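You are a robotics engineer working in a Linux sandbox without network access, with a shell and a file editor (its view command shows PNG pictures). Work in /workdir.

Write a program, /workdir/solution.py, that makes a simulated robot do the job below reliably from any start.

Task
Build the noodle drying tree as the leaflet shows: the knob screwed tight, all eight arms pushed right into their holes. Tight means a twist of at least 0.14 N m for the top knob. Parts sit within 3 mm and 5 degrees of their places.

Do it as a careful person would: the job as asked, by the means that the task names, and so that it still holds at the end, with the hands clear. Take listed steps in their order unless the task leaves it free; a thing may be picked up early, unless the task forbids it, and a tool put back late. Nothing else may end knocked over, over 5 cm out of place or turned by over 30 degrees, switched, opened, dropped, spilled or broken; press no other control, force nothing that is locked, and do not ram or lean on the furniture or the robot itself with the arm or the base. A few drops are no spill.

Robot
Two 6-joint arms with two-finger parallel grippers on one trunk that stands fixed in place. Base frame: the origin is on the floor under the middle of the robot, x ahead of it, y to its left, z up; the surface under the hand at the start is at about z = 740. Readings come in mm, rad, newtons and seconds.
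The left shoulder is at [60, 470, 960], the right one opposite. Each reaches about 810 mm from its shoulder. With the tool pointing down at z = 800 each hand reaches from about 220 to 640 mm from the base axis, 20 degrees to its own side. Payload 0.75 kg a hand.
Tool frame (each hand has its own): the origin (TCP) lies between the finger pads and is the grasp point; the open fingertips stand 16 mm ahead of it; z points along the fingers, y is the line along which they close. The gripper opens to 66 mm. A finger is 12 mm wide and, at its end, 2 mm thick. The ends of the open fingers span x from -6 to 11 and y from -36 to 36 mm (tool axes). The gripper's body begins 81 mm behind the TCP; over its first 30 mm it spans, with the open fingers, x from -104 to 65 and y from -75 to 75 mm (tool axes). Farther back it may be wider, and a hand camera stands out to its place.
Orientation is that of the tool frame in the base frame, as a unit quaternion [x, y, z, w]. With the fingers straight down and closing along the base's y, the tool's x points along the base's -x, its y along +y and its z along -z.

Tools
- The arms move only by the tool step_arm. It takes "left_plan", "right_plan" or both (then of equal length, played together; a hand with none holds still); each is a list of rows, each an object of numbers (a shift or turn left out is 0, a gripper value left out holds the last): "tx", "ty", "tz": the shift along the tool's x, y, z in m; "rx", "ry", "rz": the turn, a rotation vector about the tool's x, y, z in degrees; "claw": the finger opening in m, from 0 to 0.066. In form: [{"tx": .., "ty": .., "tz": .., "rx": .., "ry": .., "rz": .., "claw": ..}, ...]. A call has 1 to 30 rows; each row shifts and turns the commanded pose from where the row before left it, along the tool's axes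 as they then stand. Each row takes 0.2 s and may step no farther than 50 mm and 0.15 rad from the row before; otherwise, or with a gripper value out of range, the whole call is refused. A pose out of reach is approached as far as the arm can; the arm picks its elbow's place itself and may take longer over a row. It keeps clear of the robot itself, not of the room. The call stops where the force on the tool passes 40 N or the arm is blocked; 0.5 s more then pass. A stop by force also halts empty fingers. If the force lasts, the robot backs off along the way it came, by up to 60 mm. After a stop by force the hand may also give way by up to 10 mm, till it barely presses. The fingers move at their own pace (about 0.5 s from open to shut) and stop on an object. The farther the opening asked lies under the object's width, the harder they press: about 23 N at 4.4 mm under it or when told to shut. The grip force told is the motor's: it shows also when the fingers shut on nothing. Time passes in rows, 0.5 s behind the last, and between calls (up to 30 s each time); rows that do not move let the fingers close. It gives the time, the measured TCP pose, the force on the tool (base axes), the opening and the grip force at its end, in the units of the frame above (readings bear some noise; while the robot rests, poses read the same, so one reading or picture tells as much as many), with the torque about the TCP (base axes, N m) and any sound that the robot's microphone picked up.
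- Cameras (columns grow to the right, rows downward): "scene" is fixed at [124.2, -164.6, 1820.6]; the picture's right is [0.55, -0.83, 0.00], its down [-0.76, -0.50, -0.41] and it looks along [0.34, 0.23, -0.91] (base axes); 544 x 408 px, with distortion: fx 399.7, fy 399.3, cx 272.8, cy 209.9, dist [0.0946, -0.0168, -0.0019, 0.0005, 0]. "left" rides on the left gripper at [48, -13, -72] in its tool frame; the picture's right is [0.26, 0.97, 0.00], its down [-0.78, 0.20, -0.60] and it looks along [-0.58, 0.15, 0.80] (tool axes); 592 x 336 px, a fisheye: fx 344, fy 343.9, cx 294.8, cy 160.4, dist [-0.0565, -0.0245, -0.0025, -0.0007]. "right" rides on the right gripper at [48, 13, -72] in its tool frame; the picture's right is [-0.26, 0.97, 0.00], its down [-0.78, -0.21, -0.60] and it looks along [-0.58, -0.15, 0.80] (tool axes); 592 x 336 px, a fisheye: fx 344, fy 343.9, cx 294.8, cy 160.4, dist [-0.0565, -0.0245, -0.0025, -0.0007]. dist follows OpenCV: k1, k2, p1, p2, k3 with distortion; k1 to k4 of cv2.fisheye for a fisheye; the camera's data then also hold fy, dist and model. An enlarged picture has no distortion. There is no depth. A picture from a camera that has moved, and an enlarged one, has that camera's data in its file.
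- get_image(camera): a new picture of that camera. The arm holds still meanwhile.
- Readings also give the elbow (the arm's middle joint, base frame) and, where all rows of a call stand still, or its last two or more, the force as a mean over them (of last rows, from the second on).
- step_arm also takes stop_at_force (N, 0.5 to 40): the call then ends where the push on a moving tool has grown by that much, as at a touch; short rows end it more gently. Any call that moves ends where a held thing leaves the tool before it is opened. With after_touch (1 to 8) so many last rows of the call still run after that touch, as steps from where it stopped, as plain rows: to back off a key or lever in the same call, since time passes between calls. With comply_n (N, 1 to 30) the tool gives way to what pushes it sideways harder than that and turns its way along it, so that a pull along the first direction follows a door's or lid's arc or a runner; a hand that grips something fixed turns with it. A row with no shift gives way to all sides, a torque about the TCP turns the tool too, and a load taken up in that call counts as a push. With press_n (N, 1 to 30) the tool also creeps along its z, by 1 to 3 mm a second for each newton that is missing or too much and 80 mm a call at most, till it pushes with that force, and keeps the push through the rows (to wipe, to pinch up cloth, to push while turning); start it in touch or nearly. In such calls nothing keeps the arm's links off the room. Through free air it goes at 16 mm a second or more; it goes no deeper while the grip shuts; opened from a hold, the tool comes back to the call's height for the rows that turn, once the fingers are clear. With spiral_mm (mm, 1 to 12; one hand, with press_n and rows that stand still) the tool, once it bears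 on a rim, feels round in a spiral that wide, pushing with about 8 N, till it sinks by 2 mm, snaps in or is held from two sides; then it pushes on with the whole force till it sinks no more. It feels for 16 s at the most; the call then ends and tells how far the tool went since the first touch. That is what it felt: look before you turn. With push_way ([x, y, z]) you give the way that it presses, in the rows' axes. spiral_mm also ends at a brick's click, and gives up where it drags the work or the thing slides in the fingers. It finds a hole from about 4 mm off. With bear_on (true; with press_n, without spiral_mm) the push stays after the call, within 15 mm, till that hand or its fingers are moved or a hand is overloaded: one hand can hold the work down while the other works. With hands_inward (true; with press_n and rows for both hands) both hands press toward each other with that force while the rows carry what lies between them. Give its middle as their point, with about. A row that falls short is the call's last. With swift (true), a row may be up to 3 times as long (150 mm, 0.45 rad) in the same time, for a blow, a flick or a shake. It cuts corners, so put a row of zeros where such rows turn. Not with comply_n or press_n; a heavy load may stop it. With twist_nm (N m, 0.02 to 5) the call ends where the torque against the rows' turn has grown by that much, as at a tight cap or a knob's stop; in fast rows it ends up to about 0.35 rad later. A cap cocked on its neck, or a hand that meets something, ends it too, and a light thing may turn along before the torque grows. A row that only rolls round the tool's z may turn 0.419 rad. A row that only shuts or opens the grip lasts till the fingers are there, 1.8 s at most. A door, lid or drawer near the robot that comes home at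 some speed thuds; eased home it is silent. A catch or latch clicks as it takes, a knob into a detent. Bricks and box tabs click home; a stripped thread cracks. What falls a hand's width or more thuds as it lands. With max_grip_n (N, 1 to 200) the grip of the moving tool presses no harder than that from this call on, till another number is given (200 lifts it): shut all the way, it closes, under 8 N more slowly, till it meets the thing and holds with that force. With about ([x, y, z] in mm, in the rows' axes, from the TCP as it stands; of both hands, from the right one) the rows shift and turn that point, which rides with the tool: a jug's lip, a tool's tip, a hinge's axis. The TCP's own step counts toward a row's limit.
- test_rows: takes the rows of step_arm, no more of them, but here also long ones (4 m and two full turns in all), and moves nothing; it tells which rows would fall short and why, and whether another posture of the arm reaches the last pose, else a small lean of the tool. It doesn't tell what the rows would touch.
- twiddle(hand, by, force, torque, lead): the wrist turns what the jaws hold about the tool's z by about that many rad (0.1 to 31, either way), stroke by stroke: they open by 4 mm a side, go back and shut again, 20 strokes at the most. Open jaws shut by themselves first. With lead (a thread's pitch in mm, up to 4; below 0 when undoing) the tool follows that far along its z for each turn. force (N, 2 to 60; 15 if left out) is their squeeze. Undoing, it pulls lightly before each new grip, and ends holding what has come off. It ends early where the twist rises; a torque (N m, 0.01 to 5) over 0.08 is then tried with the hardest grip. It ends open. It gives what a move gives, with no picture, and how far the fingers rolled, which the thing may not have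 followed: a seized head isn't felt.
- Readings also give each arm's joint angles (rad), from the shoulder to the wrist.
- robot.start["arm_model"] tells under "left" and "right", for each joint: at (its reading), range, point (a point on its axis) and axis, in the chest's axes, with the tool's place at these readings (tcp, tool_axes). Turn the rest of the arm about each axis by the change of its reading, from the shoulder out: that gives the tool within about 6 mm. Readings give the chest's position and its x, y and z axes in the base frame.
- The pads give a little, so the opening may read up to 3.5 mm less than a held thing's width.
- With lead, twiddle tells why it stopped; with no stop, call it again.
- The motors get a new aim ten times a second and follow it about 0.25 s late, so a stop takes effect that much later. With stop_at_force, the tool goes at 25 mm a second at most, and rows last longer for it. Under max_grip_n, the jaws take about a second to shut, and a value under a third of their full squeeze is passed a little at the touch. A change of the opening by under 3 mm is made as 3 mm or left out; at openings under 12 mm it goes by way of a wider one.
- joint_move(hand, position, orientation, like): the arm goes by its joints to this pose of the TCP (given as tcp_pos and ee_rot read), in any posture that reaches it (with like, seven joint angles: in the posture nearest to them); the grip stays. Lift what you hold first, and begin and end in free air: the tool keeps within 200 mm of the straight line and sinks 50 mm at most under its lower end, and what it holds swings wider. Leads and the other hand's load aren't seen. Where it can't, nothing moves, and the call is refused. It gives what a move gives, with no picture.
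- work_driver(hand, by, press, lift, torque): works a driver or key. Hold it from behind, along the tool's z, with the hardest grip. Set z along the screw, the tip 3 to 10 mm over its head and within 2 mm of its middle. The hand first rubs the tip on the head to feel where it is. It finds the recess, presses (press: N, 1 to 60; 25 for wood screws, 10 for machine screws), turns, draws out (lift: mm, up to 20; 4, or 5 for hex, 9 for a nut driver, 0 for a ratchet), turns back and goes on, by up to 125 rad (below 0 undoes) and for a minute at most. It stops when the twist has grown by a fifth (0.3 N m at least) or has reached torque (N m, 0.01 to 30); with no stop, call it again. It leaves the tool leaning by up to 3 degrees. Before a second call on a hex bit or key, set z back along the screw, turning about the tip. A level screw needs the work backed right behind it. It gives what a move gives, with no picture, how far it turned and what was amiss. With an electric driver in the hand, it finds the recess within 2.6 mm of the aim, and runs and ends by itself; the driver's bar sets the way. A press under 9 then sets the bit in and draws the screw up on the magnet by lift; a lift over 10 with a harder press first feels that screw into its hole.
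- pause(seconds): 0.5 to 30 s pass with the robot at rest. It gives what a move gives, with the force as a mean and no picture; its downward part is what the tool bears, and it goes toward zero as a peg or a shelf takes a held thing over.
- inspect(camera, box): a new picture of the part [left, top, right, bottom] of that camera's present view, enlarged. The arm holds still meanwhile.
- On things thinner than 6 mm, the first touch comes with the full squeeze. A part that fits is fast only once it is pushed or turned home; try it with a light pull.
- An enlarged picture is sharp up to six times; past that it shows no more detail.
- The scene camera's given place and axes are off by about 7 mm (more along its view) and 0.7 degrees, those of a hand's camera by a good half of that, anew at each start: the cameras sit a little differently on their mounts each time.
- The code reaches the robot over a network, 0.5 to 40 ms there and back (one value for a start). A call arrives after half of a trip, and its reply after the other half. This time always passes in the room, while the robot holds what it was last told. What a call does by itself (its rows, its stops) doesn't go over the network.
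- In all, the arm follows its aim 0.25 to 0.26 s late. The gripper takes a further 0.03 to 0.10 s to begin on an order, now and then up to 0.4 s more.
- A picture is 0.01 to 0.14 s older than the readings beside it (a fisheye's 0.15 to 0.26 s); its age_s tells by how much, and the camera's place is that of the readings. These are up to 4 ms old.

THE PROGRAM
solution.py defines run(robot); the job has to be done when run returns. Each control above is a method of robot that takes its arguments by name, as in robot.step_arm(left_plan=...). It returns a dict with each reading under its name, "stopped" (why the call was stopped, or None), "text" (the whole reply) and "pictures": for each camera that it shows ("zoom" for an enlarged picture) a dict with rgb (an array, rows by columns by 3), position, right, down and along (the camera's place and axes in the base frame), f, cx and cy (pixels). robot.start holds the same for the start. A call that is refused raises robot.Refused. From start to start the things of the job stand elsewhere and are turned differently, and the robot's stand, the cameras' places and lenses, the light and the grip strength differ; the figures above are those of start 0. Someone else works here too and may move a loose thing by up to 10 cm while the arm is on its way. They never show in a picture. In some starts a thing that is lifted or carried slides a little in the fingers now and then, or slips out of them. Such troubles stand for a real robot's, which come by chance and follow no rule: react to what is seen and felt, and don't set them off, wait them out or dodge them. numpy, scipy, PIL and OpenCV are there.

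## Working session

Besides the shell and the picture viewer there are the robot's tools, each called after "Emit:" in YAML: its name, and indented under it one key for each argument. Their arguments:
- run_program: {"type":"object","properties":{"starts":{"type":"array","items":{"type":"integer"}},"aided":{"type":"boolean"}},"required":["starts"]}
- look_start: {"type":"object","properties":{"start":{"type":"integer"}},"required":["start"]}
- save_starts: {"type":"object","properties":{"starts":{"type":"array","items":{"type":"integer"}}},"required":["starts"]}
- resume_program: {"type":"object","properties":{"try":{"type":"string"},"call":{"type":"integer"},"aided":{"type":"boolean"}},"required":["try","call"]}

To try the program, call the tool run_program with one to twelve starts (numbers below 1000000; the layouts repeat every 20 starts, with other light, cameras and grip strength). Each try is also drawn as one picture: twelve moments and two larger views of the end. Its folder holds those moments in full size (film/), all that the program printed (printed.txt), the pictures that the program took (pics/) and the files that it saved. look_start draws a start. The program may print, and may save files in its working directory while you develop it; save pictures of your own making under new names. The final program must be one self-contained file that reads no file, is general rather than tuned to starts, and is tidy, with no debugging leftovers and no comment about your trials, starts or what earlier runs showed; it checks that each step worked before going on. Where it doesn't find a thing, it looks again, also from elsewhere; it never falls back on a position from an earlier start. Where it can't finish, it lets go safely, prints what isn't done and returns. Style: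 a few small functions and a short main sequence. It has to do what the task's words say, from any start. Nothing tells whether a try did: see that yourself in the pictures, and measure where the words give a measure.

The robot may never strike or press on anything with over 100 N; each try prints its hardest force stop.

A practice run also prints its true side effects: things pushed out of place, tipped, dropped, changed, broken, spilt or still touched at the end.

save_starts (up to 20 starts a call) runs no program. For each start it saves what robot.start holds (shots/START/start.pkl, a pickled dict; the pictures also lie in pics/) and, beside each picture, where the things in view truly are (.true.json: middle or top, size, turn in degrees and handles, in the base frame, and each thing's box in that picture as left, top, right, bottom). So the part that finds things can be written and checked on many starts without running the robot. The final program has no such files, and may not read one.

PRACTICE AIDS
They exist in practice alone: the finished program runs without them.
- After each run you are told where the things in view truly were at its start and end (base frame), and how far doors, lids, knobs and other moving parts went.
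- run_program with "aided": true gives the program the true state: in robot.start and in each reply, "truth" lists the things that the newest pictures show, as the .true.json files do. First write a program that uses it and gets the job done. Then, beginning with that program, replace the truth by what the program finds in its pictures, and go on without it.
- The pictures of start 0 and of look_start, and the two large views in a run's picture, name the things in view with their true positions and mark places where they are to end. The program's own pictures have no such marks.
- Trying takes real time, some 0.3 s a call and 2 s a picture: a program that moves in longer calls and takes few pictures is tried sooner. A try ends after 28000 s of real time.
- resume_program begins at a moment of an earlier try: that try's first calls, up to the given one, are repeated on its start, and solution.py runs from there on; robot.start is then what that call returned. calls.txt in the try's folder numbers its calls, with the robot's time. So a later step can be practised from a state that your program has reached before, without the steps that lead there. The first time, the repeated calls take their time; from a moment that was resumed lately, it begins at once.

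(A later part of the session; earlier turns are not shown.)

```bash
cd /workdir; cat src/50_workshop* src/60_handle*
```

```text
# ---------------------------------------------------------------- the workshop

TUCKED = -0.35, 1.5
HOLDING = np.array([0.0, -0.2, 1.85, 0.0, 1.3, 0.0])
# Shifts of the tool: up, toward the shoulder, back along the fingers and to the side.
WAYS_OUT = np.array([(70, 0, 0, 0), (0, 0, 70, 0), (150, 40, 0, 0), (60, 0, 120, 0), (230, 100, 0, 0), (100, 180, 0, 0),
                     (50, 20, 0, 120), (50, 20, 0, -120), (200, 150, 0, 130), (200, 150, 0, -130)])


def spread(mm, degrees):
    """Spreads for a pose; each may be one number or three, in base axes."""
    return np.r_[np.broadcast_to(mm, 3), np.broadcast_to(degrees, 3) * DEG] + 1e-6


class Room:
    """What one arm and its load have to keep clear of as things stand now, or once it is alone."""

    def __init__(self, shop, arm, without=(), alone=False):
        self.arm, partner = arm, shop.partner(arm)
        self.floor = min([TABLE] + [t.corners[:, 2].min() for t in without])
        self.load = [(t.shape, inv(arm.T) @ t.T) for t in shop.things if t.rides_on(arm)]
        standing = [(t.shape, t.T) for t in shop.things if not t.rides_on(arm) and t not in without] + shop.keep_out
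        self.large = [(shape, inv(T)) for shape, T in standing if shape.solids[0].radius > 100]
        self.points = np.vstack([apply(T, shape.skin) for shape, T in standing] + [np.zeros((1, 3))])
        self.partner = np.vstack([apply(T, shape.skin) for shape, T in partner.body(partner.rest if alone else partner.q, partner.gap)])

    def make_way(self, shift):
        """Leave the other arm room to make that shift."""
        self.partner = np.r_[self.partner, self.partner + shift]

    def clearance(self, q, gap, loaded=False):
        least, tool = 100.0, self.arm.forward(q)
        for shape, T in self.arm.body(q, gap) + [(shape, tool @ grip) for shape, grip in self.load if loaded]:
            corners, back = apply(T, shape.corners), inv(T)
            least = min(least, corners[:, 2].min() - self.floor, shape.distance(apply(back, self.points)),
                        shape.distance(apply(back, self.partner)) - 10,
                        *(large.distance(apply(N, corners)) for large, N in self.large))
        return least

    def ways_out(self, q):
        """Postures to pass on leaving q: raised, drawn in, backed off, to the side, or with the arm tucked up."""
        T = self.arm.forward(q)
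        inward = unit((self.arm.shoulder - T[:3, 3]) * [1, 1, 0])
        ways = np.array([UP, inward, -T[:3, 2], np.cross(UP, inward)])
        found = [self.arm.solve(pose(shift @ ways) @ T, q) for shift in WAYS_OUT]
        found = [p for p in found if p is not None]
        return found + [np.r_[q[0] + swing, TUCKED, q[3:]] for swing in (0, -0.4, 0.4)]

    def route(self, goal, gap, margin=25):
        """Postures between which the arm can swing to the goal, by the shortest free way; or None."""
        arm = self.arm
        nodes = [goal, arm.q, *self.ways_out(goal), *self.ways_out(arm.q)]
        room = cache(lambda k: self.clearance(nodes[k], gap, True))

        def is_free(a, b):
            steps = between(arm, nodes[a], nodes[b], 20)
            return (b == 1 or room(b) > 0.8 * margin) and all(
                self.clearance(steps[k], gap, True) > min(margin, room(a) - 2 + 3 * k, room(b) - 2 + 3 * (len(steps) - 1 - k))
                for k in sorted(range(len(steps)), key=lambda k: k % 5))

        ways, left = [(0, 0, [0])], set(range(len(nodes)))
        while ways:
            _, length, way = heapq.heappop(ways)
            if way[-1] in left and (len(way) == 1 or is_free(*way[-2:])):
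                if way[-1] == 1:
                    return [nodes[k] for k in way[::-1]]
                left.remove(way[-1])
                for k in left:
                    further = length + 0.3 + norm(nodes[k] - nodes[way[-1]])
                    heapq.heappush(ways, (further + norm(nodes[k] - nodes[1]), further, way + [k]))
        return None


def between(arm, a, b, step):
    """Postures from a to b, about step apart at the tool."""
    ways = [gap_to(arm.forward(a + (b - a) * s), arm.forward(a + (b - a) * (s + 0.25))) for s in (0, 0.25, 0.5, 0.75)]
    length = max(sum(max(norm(way[:3]), 250 * norm(way[3:])) for way in ways), 150 * np.abs(b - a).max())
    count = int(np.ceil(length / step - 0.01))
    return [a + (b - a) * (k + 1) / count for k in range(count)]


def hidden_share(screens, eye, points):
    return np.any([solid.hides(apply(inv(T), eye), apply(inv(T), points)) for shape, T in screens for solid in shape.solids], 0).mean()


def placed(view):
    """A hand's view, placed by its arm's calibration."""
    q = view.angles + view.arm.offset
    view.T = view.arm.forward(q) @ view.arm.camera
    view.screens = [(shape, inv(view.T) @ T) for shape, T in view.arm.body(q, view.gap)[:2] + view.beside]
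    return view


class Workshop:
    """The two arms and what is known of the things on the table."""

    def __init__(self, robot):
        self.robot, readings = robot, dict(robot.start)
        self.left, self.right = Arm(robot, 'left', readings), Arm(robot, 'right', readings)
        self.things, self.keep_out, self.table_edge = [], [], 0.0
        self.last_seen, self.ruled_out = [], {}

    def partner(self, arm):
        return self.right if arm is self.left else self.left

    def nearest_first(self, point):
        return sorted((self.left, self.right), key=lambda arm: norm(arm.shoulder - point))

    def all(self, kind):
        return [thing for thing in self.things if thing.kind == kind]

    def __getitem__(self, kind):
        return self.all(kind)[0]

    def loose(self):
        return [thing for thing in self.things if thing.carrier is None]

    def load(self, arm):
        return next((thing for thing in self.things if thing.carrier is arm), None)

    def lose(self, part):
        self.things.remove(part)
        self.last_seen = [part.at]

    def room_at(self, points, things, overhang=0):
        """How far points on the table are from its near edge, from the zones to keep out of and from these things."""
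        shapes = [(thing.shape, thing.T) for thing in things] + self.keep_out
        sides = [ConvexHull(apply(T, shape.corners)[:, :2]).equations for shape, T in shapes]
        return np.min([points[..., 0] + overhang - self.table_edge] + [(points[..., :2] @ s[:, :2].T + s[:, 2]).max(-1) for s in sides], 0)

    def park(self, arm):
        """Put an arm out of the way; one that holds a part stays over the table."""
        rest = HOLDING if self.load(arm) else arm.rest
        if np.abs(arm.q - rest).max() > 0.2:
            self.travel(arm, rest)

    def travel(self, arm, goal):
        """Swing the arm to a posture by a free way."""
        room = Room(self, arm)
        route = room.route(goal, arm.gap) or room.route(goal, arm.gap, 12) or room.route(goal, arm.gap, 3)
        if route is None:
            raise Trouble(f'no free way for the {arm.side} arm')
        arm.swing(arm.q)
        steps = [q for a, b in zip(route, route[1:]) for q in between(arm, a, b, 6)]
        for straight_wrist, stretch in itertools.groupby(steps, key=lambda q: abs(q[4]) < 0.16):
            stretch = list(stretch)
            if straight_wrist:
                arm.swing(stretch[-1])
            else:
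                eased = 0.5 - 0.5 * np.cos(np.linspace(0, np.pi, len(stretch) // 4 + 3)[1:])
                arm.follow([stretch[k] for k in np.round(eased * (len(stretch) - 1)).astype(int)])

    def look(self, arm, points=None):
        """A view from the arm's camera, enlarged around the points if there are any."""
        arm.call('pause', seconds=0.5)
        if points is None:
            picture = self.robot.get_image(camera=arm.side)['pictures'][arm.side]
        else:
            window = Lens(arm.picture).window(apply(inv(arm.T @ arm.camera), points))
            picture = self.robot.inspect(camera=arm.side, box=window)['pictures']['zoom']
        view = View(picture)
        view.arm, view.angles, view.gap = arm, arm.angles(view.told @ inv(arm.told_camera)), arm.gap
        view.poses = {thing: thing.T @ inv(thing.place) for thing in self.things}
        partner = self.partner(arm)
        view.beside = partner.body(partner.q, partner.gap)
        return placed(view)

    def refine(self, views, loose, shaky=(), reach=6.0):
        """Fit the poses of the loose things {thing: spread}, carriers first, and of the shaky views' cameras.

        Returns, for each thing, the share of its outline that found an edge.
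        """
        things, shaky = list(loose), list(shaky)
        poses = [thing.T for thing in things]
        then = [[view.poses[t] @ t.place if isinstance(t.carrier, Arm) else t.T for t in things] for view in views]
        hidden = [(t.shape, t.T) for t in self.things if t not in loose]

        def moved(stood, x):
            shifts = {}
            for thing, T, dx in zip(things, stood, x.reshape(-1, 6)):
                shifts[thing] = shifts.get(thing.carrier, np.eye(4)) @ nudged(T @ thing.pivot, dx) @ inv(T @ thing.pivot)
            return [shifts[thing] @ T for thing, T in zip(things, stood)]

        def model(x):
            sway = dict(zip(shaky, x.reshape(-1, 6)[len(things):]))
            cameras = [inv(nudged(view.T, sway[view]) if view in sway else view.T) for view in views]
            return [camera @ T for camera, stood in zip(cameras, then) for T in moved(stood, x)]

        spreads = np.concatenate([*loose.values()] + [spread(1.5, 0.3)] * len(shaky))
        x = None
        for grain, reaches in (reach / 10, (10, 7, 5)), (reach / 25, (7, 4)), (reach / 60, (5, 3, 2.5)):
            coarse = [v.shrunk(grain * v.f[0] / max(min(norm(gap_to(v.T, T)[:3]) for T in poses), 80), hidden) for v in views]
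            x, found, count = fit([(v, t.shape) for v in coarse for t in things], model, spreads, reaches, x)
        for thing, T in zip(things, moved(poses, x)):
            thing.T = T
        for view, dx in zip(shaky, x.reshape(-1, 6)[len(things):]):
            view.T = nudged(view.T, dx)
        found, count = (a.reshape(len(views), -1).sum(0) for a in (found * count, count))
        return dict(zip(things, found / (count + 10)))

    def watch(self, arm, points, azimuth, dip, distance, subjects=(), unlike=()):
        """Bring the arm's camera to look at some points, as nearly as it can in that azimuth and that steeply down.

        The azimuth counts from the shoulder's bearing, inward. The direction differs from those of the views unlike.
        The other hand is left room to go on with a part that it holds.
        """
        partner, room, options = self.partner(arm), Room(self, arm), []
        point, gap = np.mean(points, 0), arm.gap if self.load(arm) else OPEN
        if held := self.load(partner):
            room.make_way(-40 * held.axis)
        for aside, steeper, farther, roll in itertools.product(range(-75, 76, 15), (0, -10, -22, -35, 12, 25), (0, 50, 110), (0, 30, -30)):
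            heading = bearing(point - arm.shoulder) - arm.sign * (azimuth + aside) * DEG
            q = arm.viewing(point, heading, (dip + steeper) * DEG, distance + farther, roll * DEG)
            if q is not None and abs(q[4]) > 0.2 and dip + steeper > -8:
                options.append((0.5 * strain(q) + abs(aside) / 20 + abs(steeper) / 15 + farther / 70 + abs(roll) / 80, q))
        screens = partner.body(partner.q, partner.gap) + [(t.shape, t.T) for t in self.things if t not in subjects]
        spots = [[p for p in around(middle, 14) if all(shape.distance(apply(inv(T), [p])) > 1 for shape, T in screens)]
                 or [middle + 14 * UP] for middle in points]
        postures = [q for _, q in sorted(options, key=lambda option: option[0])]

        @cache
        def flaws(k):
            eye = (arm.forward(postures[k]) @ arm.camera)[:3, 3]
            alike = max([abs(unit(eye - point) @ unit(view.T[:3, 3] - point)) - 0.68 for view in unlike] + [0])
            hidden = max(hidden_share(screens + arm.body(postures[k], OPEN)[:2], eye, group) for group in spots)
            return int((hidden + 4 * alike) / 0.34)

        for grade, (k, q) in itertools.product(range(3), enumerate(postures)):
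            if flaws(k) == grade and room.clearance(q, gap, True) > 20 and room.route(q, arm.gap):
                self.travel(arm, q)
                return arm.set_gap(gap) if gap - arm.gap > 3 else None
        raise Trouble(f'no place for the {arm.side} camera')


# ---------------------------------------------------------------- taking and carrying

# Per part, in the order of preference: the hand's leans from the part's axis in degrees (below zero with the
# camera toward the part's top), the heights on that axis to grip at, and how far toward the fingertips it lies.
GRIPS = {
    'post': ((68, 76, 84), (-46, -30, -10, 20, 42, 82), (0, 8, 12)),
    'long sleeve': ((55, 65, 75), (20, 32), (0, 6)),
    'dark hub': ((42, 48, 30), (5, 7, 9), (2, 6)),
    'short sleeve': ((45, 55, 65), (4, 10), (0, 6)),
    'red hub': ((25, 35, 15, 45), (4, 6, 8), (2, 6)),
    'washer': ((20, 30, 10, 38), (1.5, 3, 4, 5), (11.5,)),
    'knob': ((0,), (2, 5), (8,)),
    'dowel': ((-60, 60, -75, 75, 90, -90), (20, 0, 35, 50), (7, 11, 13.5)),
}
PASSING_GRIPS = dict(GRIPS, knob=((48, 35, 60, 135), (0, 2), (8, 11)), dowel=((55, -55, 62, -62, 70, -70, 85, -85), (28, 20), (7, 11, 13.5)))
SECOND_GRIPS = dict(GRIPS, dowel=((60, -60, 45, -45, 75, -75, 30, 82, -82, 90, -90), (35, 20, 50, 61), (7, 11)))
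DRAGGING_GRIPS = (68, 62, 76), (-46, -38), (0, 8)
WIDTHS = {'post': 14, 'long sleeve': 32, 'short sleeve': 32, 'dark hub': 60, 'red hub': 60, 'washer': 40, 'knob': 30, 'dowel': 9}
RELEASE = {kind: width + 12 for kind, width in WIDTHS.items()} | {'dowel': 36}
RETREAT = dict.fromkeys(WIDTHS, 45) | {'knob': 24}


class Seat:
    """A part's place on its anchor, or in the room. It may go there turned by any multiple of pitch degrees.

    It comes along -z: it is measured at the height hover, and enters its seat at the height entry.
    """

    def __init__(self, kind, anchor, place, entry, hover, pitch, lying=False):
        self.kind, self.anchor, self.place, self.lying = kind, anchor, place, lying
        self.entry, self.hover, self.pitch = entry, hover, pitch
        turns = [yawed(angle * DEG) for angle in range(0, 360, pitch)]
        self.spins = [a @ LYING @ b for a in turns for b in turns] if lying else turns
        self.spin, self.fastened = self.spins[0], kind != 'knob'

    @property
    def T(self):
        return self.anchor.T @ self.place if self.anchor else self.place

    def above(self, height):
        return self.T @ pose([0, 0, height], self.spin)

    def tool(self, part, height):
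        return self.above(height) @ inv(part.place)

    def close_in(self, part, height, tries):
        """Settle a held part at that height, with its leading end in line."""
        part.carrier.settle(self.tool(part, height), tries, backed(part.place, half_length(part.kind)), 0.4)

    def height(self, part):
        return (inv(self.T) @ part.T)[2, 3]

    def engages(self, part):
        """Whether the part is in line with the seat, and no higher than where it hovers."""
        offset = inv(self.T) @ part.T
        return norm(offset[:2, 3]) < 12 and -8 < offset[2, 3] < self.hover + 8 and offset[2, 2] > 0.95

    def take_spin_of(self, part):
        self.spin = max(self.spins, key=lambda spin: np.sum(self.T[:3, :3] @ spin * part.T[:3, :3]))

    def rest_of_way(self, part):
        """This seat for a part that engages it already, and keeps its spin."""
        self.take_spin_of(part)
        return Seat(self.kind, self.anchor, self.place @ pose(R=self.spin), self.entry, self.height(part), 360)

    def postures(self, arm, grip):
        """The costs, spins and hovering postures with which a part in that grip can be seated, best first."""
        options, spin = [], self.spin
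        for self.spin in self.spins:
            high = arm.solve(self.above(self.hover + 4) @ grip)
            low = None if high is None else arm.solve(self.above(0) @ grip)
            if low is not None:
                upward = max((self.above(0) @ grip)[2, 2] + 0.3, 0)
                options.append((strain(high) + strain(low) + 2 * np.abs(high - low).max() + 3 * upward, self.spin, high))
        self.spin = spin
        return sorted(options, key=lambda option: option[0])

    def choose(self, room, grip):
        """Settle on the best spin for which the hand's way is free; returns the hovering posture or None."""
        for _, self.spin, q in self.postures(room.arm, grip)[:16]:
            down = room.arm.straight(q, self.above(0) @ grip, 25)
            back = down and room.arm.straight(down[-1], backed(self.above(0) @ grip, RETREAT[self.kind]), 25)
            if back and all(room.clearance(p, RELEASE[self.kind]) > 1 for p in [q] + down + back):
                return q
        return None


def run_up(part):
    """From how far the hand comes up to a part. There is little reach to spare over the stud."""
    return 27 if part.kind == 'knob' and part.entered else 55


def plan_grasp(shop, arm, part, seat, grips):
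    """The best free grasp that also reaches the seat: the tool's pose in the part's frame, and the opening."""
    options, seating = [], {}
    for (i, lean), (j, height), (k, depth) in itertools.product(*map(enumerate, grips)):
        for azimuth in range(0, 360, 90 if part.kind == 'post' else 15):
            grip = pose([0, 0, height], pointing(azimuth * DEG, lean * DEG)) @ pose([-4.5 * (lean != 0), 0, -depth])
            key = i, j, k, azimuth % seat.pitch
            for side in (np.eye(4), FLIP)[:1 if part.kind in ('post', 'knob') or seat.engages(part) else 2]:
                T = part.T @ side @ grip
                q = arm.solve(T) if T[2, 2] < -0.15 else None
                if q is not None:
                    if key not in seating:
                        seating[key] = min([option[0] for option in seat.postures(arm, grip)] + [np.inf])
                    options.append((strain(q) + seating[key] / 2 + 0.2 * (i + j + k) + 3 * abs(T[2, 1]), key, grip, side, q))
    room, later = (Room(shop, arm, [part], alone) for alone in (part.carrier is not shop.partner(arm), True))
    if isinstance(part.carrier, Arm):
        room.make_way(-RETREAT[part.kind] * part.carrier.T[:3, 2])
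    blocked, routes = set(), 5
    for cost, key, grip, side, q in sorted(options, key=lambda option: option[0])[:400]:
        for opening in np.minimum(WIDTHS[part.kind] + np.array([16, 9]), OPEN):
            if cost < np.inf and routes and key not in blocked and room.clearance(q, opening) > 1.5:
                path = arm.straight(q, backed(part.T @ side @ grip, run_up(part)), 14)
                if not path or any(room.clearance(p, opening) < 3 for p in path):
                    continue
                if seat.choose(later, grip) is None:
                    blocked.add(key)
                elif room.route(path[-1], opening):
                    part.T = part.T @ side
                    return grip, opening
                else:
                    routes -= 1
                break
    return None


def holds(arm, part):
    return abs(arm.gap + 1.5 - WIDTHS[part.kind]) < 3.5


def take(shop, arm, part, grip, opening):
    """Close the hand on a part, after a last look from just before it."""
    arm.set_gap(opening)
    shop.travel(arm, arm.solve(backed(part.T @ grip, run_up(part)), arm.solve(part.T @ grip)))
    planned = part.at
    if not confirm(shop, [shop.look(arm, np.vstack([part.corners, around(part.at, 40)]))], part, 0.3, 8):
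        raise Trouble(f'the {part.kind} is no longer where it was')
    if norm(part.at - planned) > 7:
        raise Trouble(f'the {part.kind} has moved')
    T = part.T @ grip
    arm.glide(backed(T, 26))
    arm.settle(backed(T, 26), 3, along=0.4)
    arm.glide(backed(T, 3), 6)
    arm.settle(T)
    arm.set_gap(0)
    if not holds(arm, part):
        let_go(arm, part)
        raise Trouble(f'the fingers did not close on the {part.kind}')
    part.ride_on(arm)
    part.place[1, 3], part.attempts = 0, 0


def let_go(arm, part):
    arm.relax()
    arm.set_gap(RELEASE[part.kind])
    arm.glide(backed(arm.T, RETREAT[part.kind]), 8)


def carry(shop, arm, part, seat):
    """Bring a held part to hover over its seat. Returns whether the arm reaches it."""
    q = seat.choose(Room(shop, arm, alone=True), inv(part.place))
    if q is not None:
        shop.park(shop.partner(arm))
        shop.travel(arm, q)
        arm.glide(seat.tool(part, seat.hover), 2)
    return q is not None


def places_to_put_down(shop, arm, kind, taker, avoid=()):
    """Seats on the bare table within the arm's reach, the handiest for the taker first."""
    points = np.array([(x, y, TABLE) for x in range(260, 700, 30) for y in range(-500, 560, 30)])
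    standing = [thing for thing in shop.things if not isinstance(thing.carrier, Arm)]
    room = shop.room_at(points, [*standing, *avoid]) - SHAPES[kind].solids[0].radius
    cost = np.maximum(level_span(points, taker.shoulder), 480) - 2 * np.minimum(room, 30)
    best = [points[k] for k in np.argsort(cost) if room[k] > 12 and level_span(points[k], arm.shoulder) < 680][:24:2]
    upright = [Seat(kind, None, pose(point + half_length(kind) * UP), 0, 25, 15) for point in best]
    lying = [Seat(kind, None, pose(point + (WIDTHS[kind] / 2 + drop) * UP), 0, 25, 45, lying=True) for drop in (0, 6, 12) for point in best]
    return lying if kind in ('post', 'dowel') else upright + lying * (kind == 'knob')


def meeting_places(shop, giver):
    """Seats in the air over the tree, where a dowel lies across between the arms."""
    return [Seat('dowel', None, pose([shop['post'].at[0] + x, 0, z], turn([side * giver.sign * np.pi / 2, 0, 0])), 0, 0, 15)
            for side in (-1, 1) for x, z in ((110, 1030), (40, 1060), (-30, 1080))]


def stopovers(shop, arm, seat):
    """Where an arm can leave a part that it cannot bring to its seat, so that it can be taken on from there."""
    if seat.kind == 'dowel':
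        yield from meeting_places(shop, arm)
        return
    if seat.kind == 'knob':
        yield seat
    taker = shop.nearest_first(seat.T[:3, 3])[0]
    for place in places_to_put_down(shop, arm, seat.kind, taker):
        if place.lying or plan_grasp(shop, taker, Thing(seat.kind, place.T), seat, GRIPS[seat.kind]):
            yield place


def pick(shop, part, ways, lift=50):
    """Take a part in the first of the ways (arm, seat, grips) that is open. Returns the arm."""
    for arm, seat, grips in ways:
        if grasp := plan_grasp(shop, arm, part, seat, grips):
            shop.park(shop.partner(arm))
            take(shop, arm, part, *grasp)
            if lift:
                arm.glide(lifted(arm.T, lift))
            return arm
    raise Trouble(f'no hand can take the {part.kind}')


def fetch(shop, part, seat):
    """Take a part so that it can go to its seat, or else so that it can be passed on."""
    arms = shop.nearest_first(part.at)
    part.attempts += 1
    if seat.engages(part):
        return pick(shop, part, ((arm, seat.rest_of_way(part), SECOND_GRIPS[part.kind]) for arm in arms), lift=0)
    direct = ((arm, seat, GRIPS[part.kind]) for arm in arms)
    passing = ((arm, stop, PASSING_GRIPS[part.kind]) for arm in arms for stop in stopovers(shop, arm, seat))
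    return pick(shop, part, itertools.chain(direct, passing))


def put_down(shop, arm, part, seats):
    for seat in seats:
        if carry(shop, arm, part, seat):
            arm.glide(seat.tool(part, 6), 4)
            for height in 2, -1.5:
                arm.settle(seat.tool(part, height), 1)
            part.ride_on(None)
            part.sure = False
            return let_go(arm, part)
    raise Trouble(f'no place to put the {part.kind} down')


def set_aside(shop, part, avoid=()):
    """Put a part down on the bare table, clear of the things to avoid."""
    def places(arm):
        return places_to_put_down(shop, arm, part.kind, arm, avoid)

    if not isinstance(part.carrier, Arm):
        pick(shop, part, ((arm, place, PASSING_GRIPS[part.kind]) for arm in shop.nearest_first(part.at) for place in places(arm)))
    put_down(shop, part.carrier, part, places(part.carrier))


def hand_over(shop, giver, part, seat):
    taker = shop.partner(giver)
    for meeting in meeting_places(shop, giver):
        if carry(shop, giver, part, meeting) and (grasp := plan_grasp(shop, taker, part, seat, GRIPS[part.kind])):
            giver.relax()
            take(shop, taker, part, *grasp)
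            return let_go(giver, part)
    raise Trouble(f'the {part.kind} cannot change hands')
```

```bash
cd /workdir; cat src/10_geometry* src/20_parts*
```

```text
"""Builds the noodle drying tree with two arms.

The parts are found by fitting their outlines to the edges in the pictures. The arms
are calibrated on the same outlines. One hand then places each part while the other
hand's camera watches. Units: mm, rad and N, unless a name says degrees.
"""
import heapq
import itertools
from contextlib import suppress
from copy import copy
from functools import cache, cached_property

import cv2
import numpy as np
from scipy.spatial import ConvexHull
from scipy.spatial.transform import Rotation

TABLE = 740.0
UP = np.array([0.0, 0.0, 1.0])
DEG = np.pi / 180


class Trouble(Exception):
    """A step did not work out."""


class Unseen(Trouble):
    """The pictures do not show a thing where it should be."""


class Hopeless(Exception):
    """Something cannot be done, however often it is tried."""


# ---------------------------------------------------------------- poses

def turn(v):
    return cv2.Rodrigues(np.asarray(v, float))[0]


def turn_of(R):
    return Rotation.from_matrix(R).as_rotvec()


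def yawed(angle):
    return turn([0, 0, angle])


def pose(p=(0, 0, 0), R=None):
    T = np.eye(4)
    T[:3, 3] = p
    if R is not None:
        T[:3, :3] = R
    return T


def twist(x):
    return pose(x[:3], turn(x[3:6]))


def nudged(T, x):
    """T shifted by x[:3] and turned about its origin by x[3:], in base axes."""
    return pose(T[:3, 3] + x[:3], turn(x[3:6]) @ T[:3, :3])


def slid(T, x):
    """T shifted by x[:2] in the level and turned about the vertical by x[2]."""
    return nudged(T, [x[0], x[1], 0, 0, 0, x[2]])


def lifted(T, height):
    return pose(height * UP) @ T


def gap_to(A, B):
    return np.r_[B[:3, 3] - A[:3, 3], turn_of(B[:3, :3] @ A[:3, :3].T)]


def inv(T):
    return pose(-T[:3, :3].T @ T[:3, 3], T[:3, :3].T)


def apply(T, points):
    return np.asarray(points, float) @ T[:3, :3].T + T[:3, 3]


def norm(v):
    return np.linalg.norm(v, axis=-1)


def unit(v):
    return v / np.linalg.norm(v, axis=-1, keepdims=True)


def bearing(v):
    return np.arctan2(v[1], v[0])


def wrap(angle, period=2 * np.pi):
    return (angle + period / 2) % period - period / 2


def pointing(azimuth, lean):
    """Tool axes with level jaws: fingers down, then raised by lean toward azimuth."""
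    return yawed(azimuth) @ turn([0, np.pi - lean, 0])


def around(point, radius):
    return point + radius * np.r_[np.eye(3), -np.eye(3)]


def backed(T, distance):
    return T @ pose([0, 0, -distance])


def level_span(a, b):
    return norm((a - b)[..., :2])


def aligning(a, b):
    """The least turn that takes direction a to direction b."""
    axis = np.cross(a, b)
    return turn(axis / (norm(axis) + 1e-12) * np.arctan2(norm(axis), a @ b))


# ---------------------------------------------------------------- shapes

class Solid:
    """A convex body, as bounding planes and as points on its surface."""

    def __init__(self, corners):
        self.corners = np.array(corners, float)
        self.hull = ConvexHull(self.corners)
        self.planes = np.unique(self.hull.equations.round(4), axis=0)
        self.middle = self.corners.mean(0)
        self.radius = norm(self.corners - self.middle).max()

    @cached_property
    def skin(self):
        points, step = [], max(5.0, self.radius / 12)
        for a, b, c in self.corners[self.hull.simplices]:
            n = int(max(norm(a - b), norm(b - c), norm(c - a)) / step) + 1
            points += [a + (b - a) * i / n + (c - a) * j / n for i in range(n + 1) for j in range(n + 1 - i)]
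        points = np.vstack([self.corners, points])
        return points[np.unique(np.round(points / step), axis=0, return_index=True)[1]]

    def heights(self, points):
        return points @ self.planes[:, :3].T + self.planes[:, 3]

    def hides(self, eye, points):
        ways, middle = unit(points - eye), self.middle - eye
        if not len(points) or middle @ middle - np.max(ways @ middle, initial=0) ** 2 > self.radius ** 2:
            return np.zeros(len(points), bool)
        a, b = self.heights(points) + 0.1, self.heights(eye) + 0.1
        cut = a / (a - b + 1e-12)
        enters = np.where(a > 0, np.where(b > 0, 2, cut), 0).max(1)
        return enters < np.where((a <= 0) & (b > 0), cut, 1).min(1)


class Shape:
    """Straight edges, rings and round walls that show in pictures, and solids that hide them."""

    def __init__(self, lines=(), rings=(), walls=(), solids=()):
        self.lines, self.rings, self.walls, self.solids = list(lines), list(rings), list(walls), list(solids)

    def __add__(self, other):
        return Shape(self.lines + other.lines, self.rings + other.rings,
                     self.walls + other.walls, self.solids + other.solids)

    def bulk(self):
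        return Shape(solids=self.solids)

    @cached_property
    def corners(self):
        return np.vstack([solid.corners for solid in self.solids])

    @cached_property
    def skin(self):
        return np.vstack([solid.skin for solid in self.solids])

    def outline(self, eye, step):
        """Points on the edges as seen from eye, and the edges' directions there."""
        lines, limbs = list(self.lines), []
        for z0, r0, z1, r1 in self.walls:
            cosine = (r0 - (r0 - r1) / (z1 - z0) * (eye[2] - z0)) / (norm(eye[:2]) + 1e-9)
            limb = np.arccos(np.clip(cosine, -1, 1))
            if limbs and limbs[-1][0] == (z0, r0) and abs(limb - limbs[-1][1]) > 0.01:
                arc = np.linspace(limbs[-1][1], limb, int(abs(limb - limbs[-1][1]) * 8) + 2)
                spans = [[(a, z0, r0), (b, z0, r0)] for a, b in zip(arc, arc[1:])]
            else:
                spans = []
            spans += [[(limb, z0, r0), (limb, z1, r1)]] * int(abs(cosine) < 1)
            lines += [[yawed(bearing(eye) + side * a) @ [r, 0, z] for a, z, r in span] for span in spans for side in (1, -1)]
            limbs.append(((z1, r1), limb))
        points, ways = [np.zeros((0, 3))], [np.zeros((0, 3))]
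        for a, b in np.reshape(np.array(lines, float), (-1, 2, 3)):
            n = int(np.clip(norm(b - a) / step, 1, 250))
            points.append(a + (b - a) * (np.arange(n)[:, None] + 0.5) / n)
            ways.append(np.tile(unit(b - a), (n, 1)))
        for T, r in self.rings:
            a = np.linspace(0, 2 * np.pi, int(np.clip(2 * np.pi * r / step, 10, 250)), endpoint=False)
            points.append(apply(T, np.c_[r * np.cos(a), r * np.sin(a), 0 * a]))
            ways.append(np.c_[-np.sin(a), np.cos(a), 0 * a] @ T[:3, :3].T)
        return np.vstack(points), np.vstack(ways)

    def distance(self, points):
        """How near the points come to the solids; below zero inside, never overrated."""
        least = 40.0
        for solid in self.solids:
            away = points - solid.middle
            near = points[np.einsum('ij,ij->i', away, away) < (solid.radius + max(least, 0)) ** 2]
            if len(near):
                least = min(least, solid.heights(near).max(1).min())
        return least


def box(xs, ys, zs):
    return Shape(solids=[Solid(list(itertools.product(xs, ys, zs)))])


def frame(width, depth, z):
    corners = np.array([[1, 1, 1], [-1, 1, 1], [-1, -1, 1], [1, -1, 1]]) * [width / 2, depth / 2, z]
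    return Shape([(corners[i - 1], corners[i]) for i in range(4)])


def block(width, depth, z0, z1):
    low, high = frame(width, depth, z0), frame(width, depth, z1)
    uprights = Shape([(a[0], b[0]) for a, b in zip(low.lines, high.lines)])
    return low + high + uprights + box((-width / 2, width / 2), (-depth / 2, depth / 2), (z0, z1))


def rings(*levels):
    return Shape(rings=[(pose([0, 0, z]), r) for z, r in levels])


def turned(*profile):
    """A round body from its (z, radius) profile, without rims."""
    a = np.linspace(0, 2 * np.pi, 32, endpoint=False)
    corners = np.vstack([np.c_[r * np.cos(a), r * np.sin(a), z + 0 * a] for z, r in profile])
    return Shape(walls=[p + q for p, q in zip(profile, profile[1:])], solids=[Solid(corners)])


def drum(height, radius):
    profile = (-height / 2, radius), (height / 2, radius)
    return turned(*profile) + rings(*profile)


# ---------------------------------------------------------------- the parts and the hand

def hole_pose(angle):
    """A side hole's mouth in its hub's frame, z pointing out."""
    return pose(R=yawed(angle)) @ pose([30, 0, 0], turn([0, np.pi / 2, 0]))


def hub(first_hole):
    holes = [(backed(hole_pose(first_hole + k * np.pi / 2), 0.05), 5.7) for k in range(4)]
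    return drum(24, 30) + frame(14.4, 14.4, 12) + frame(14.4, 14.4, -12) + Shape(rings=holes)


def sleeve(height):
    return drum(height, 16) + rings((height / 2, 11), (-height / 2, 11))


FIRST_HOLE = {'dark hub': 0.0, 'red hub': np.pi / 4}
KNOB_PROFILE = (-14.5, 9.8), (-3.5, 15.0), (7.5, 15.0), (14.5, 9.0)
SHAPES = {
    'parts board': block(260, 290, -4, 4),
    'dowel board': block(200, 290, -4, 4),
    'base': block(150, 150, -8, 16) + block(146, 146, -16, -8).bulk() + frame(15.8, 15.8, 16),
    'post': block(14, 14, -114.5, 98.5) + turned((98.5, 2.8), (114, 2.8)),
    'long sleeve': sleeve(100),
    'dark hub': hub(FIRST_HOLE['dark hub']),
    'short sleeve': sleeve(40),
    'red hub': hub(FIRST_HOLE['red hub']),
    'washer': drum(9, 20) + rings((4.5, 3.3), (-4.5, 3.3)),
    'knob': turned(*KNOB_PROFILE) + rings(*KNOB_PROFILE, (-14.5, 3.3)),
    'dowel': turned((-70, 3.2), (-67.7, 4.5), (67.7, 4.5), (70, 3.2)) + rings((-70, 3.2), (70, 3.2)),
}
DOWEL_END = turned((60, 4.5), (67.7, 4.5), (70, 3.2)) + rings((70, 3.2))
# The post's two cradles and the dowels' two rails stand on their boards.
SHAPES['parts board'] += box((-70, -60), (103, 127), (4, 18)) + box((60, 70), (103, 127), (4, 18))
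SHAPES['dowel board'] += box((-49, -41), (-133, 133), (4, 19)) + box((41, 49), (-133, 133), (4, 19))


def half_length(kind):
    return -SHAPES[kind].corners[:, 2].min()


def finger(side):
    """One finger, y counted from its pad."""
    levels = (16, -1, 10, 2), (-36, -24, 29, 22), (-50, -32, 33, 25), (-58, -28, 28, 25), (-75, -23, 23, 25)
    return Shape(solids=[Solid([(x, side * y, z) for z, x0, x1, thick in levels for x in (x0, x1) for y in (0, thick)])])


def finger_edges(side):
    edges = [(-1.5, 0, 14.8), (-20.5, 5.3, -39.2)], [(-1.5, 0, 14.8), (9.5, 0, 14.8)], [(9.5, 2, 14.8), (15.6, 15.9, -16.9)]
    return Shape([np.array(edge) * [1, side, 1] for edge in edges])


FINGERS = {side: finger(side) for side in (1, -1)}
FINGER_EDGES = {side: finger_edges(side) for side in (1, -1)}
PALM = {side: box((-27, 27), (-76, 76), (-106, -73)) + box((-38, 30), (-32, 32), (-230, -100))
        + box((-104, -42), (-24, 24), (-135, -86)) + box((42, 66), lens_housing, (-88, -66))
        for side, lens_housing in (('left', (-27, -3)), ('right', (3, 27)))}
FOREARM_SHAPE = box((-320, 25), (-35, 35), (-30, 30))


class Thing:
    """A part or board. T is its pose in the base frame, z along its axis; it rides on its carrier.

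    One that is not sure has been seen from afar only; one that has entered is started in its seat.
    """

    def __init__(self, kind, T, sure=True):
        self.kind, self.shape, self.carrier, self.place = kind, SHAPES[kind], None, T
        self.sure, self.entered, self.attempts = sure, False, 0

    @property
    def corners(self):
        return apply(self.T, self.shape.corners)

    @property
    def T(self):
        return self.carrier.T @ self.place if self.carrier else self.place

    @T.setter
    def T(self, T):
        place = inv(self.carrier.T) @ T if self.carrier else T
        self.place = pose(place[:3, 3], turn(turn_of(place[:3, :3])))

    @property
    def at(self):
        return self.T[:3, 3]

    @property
    def axis(self):
        return self.T[:3, 2]

    @property
    def pivot(self):
        """The point in its own frame that it tips about: a seated part's foot, else the middle."""
        return pose([0, 0, -half_length(self.kind) * isinstance(self.carrier, Thing)])

    def ride_on(self, carrier):
        T = self.T
        self.carrier = carrier
        self.T = T

    def level_out(self, within=np.pi):
        """Take the axis to be upright or level, if it is that nearly so."""
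        exact = unit(self.axis * (UP if abs(self.axis[2]) > 0.7 else 1 - UP))
        if exact @ self.axis > np.cos(within):
            self.T = pose(self.at, aligning(self.axis, exact) @ self.T[:3, :3])

    def rides_on(self, carrier):
        return self.carrier is carrier or (isinstance(self.carrier, Thing) and self.carrier.rides_on(carrier))
```

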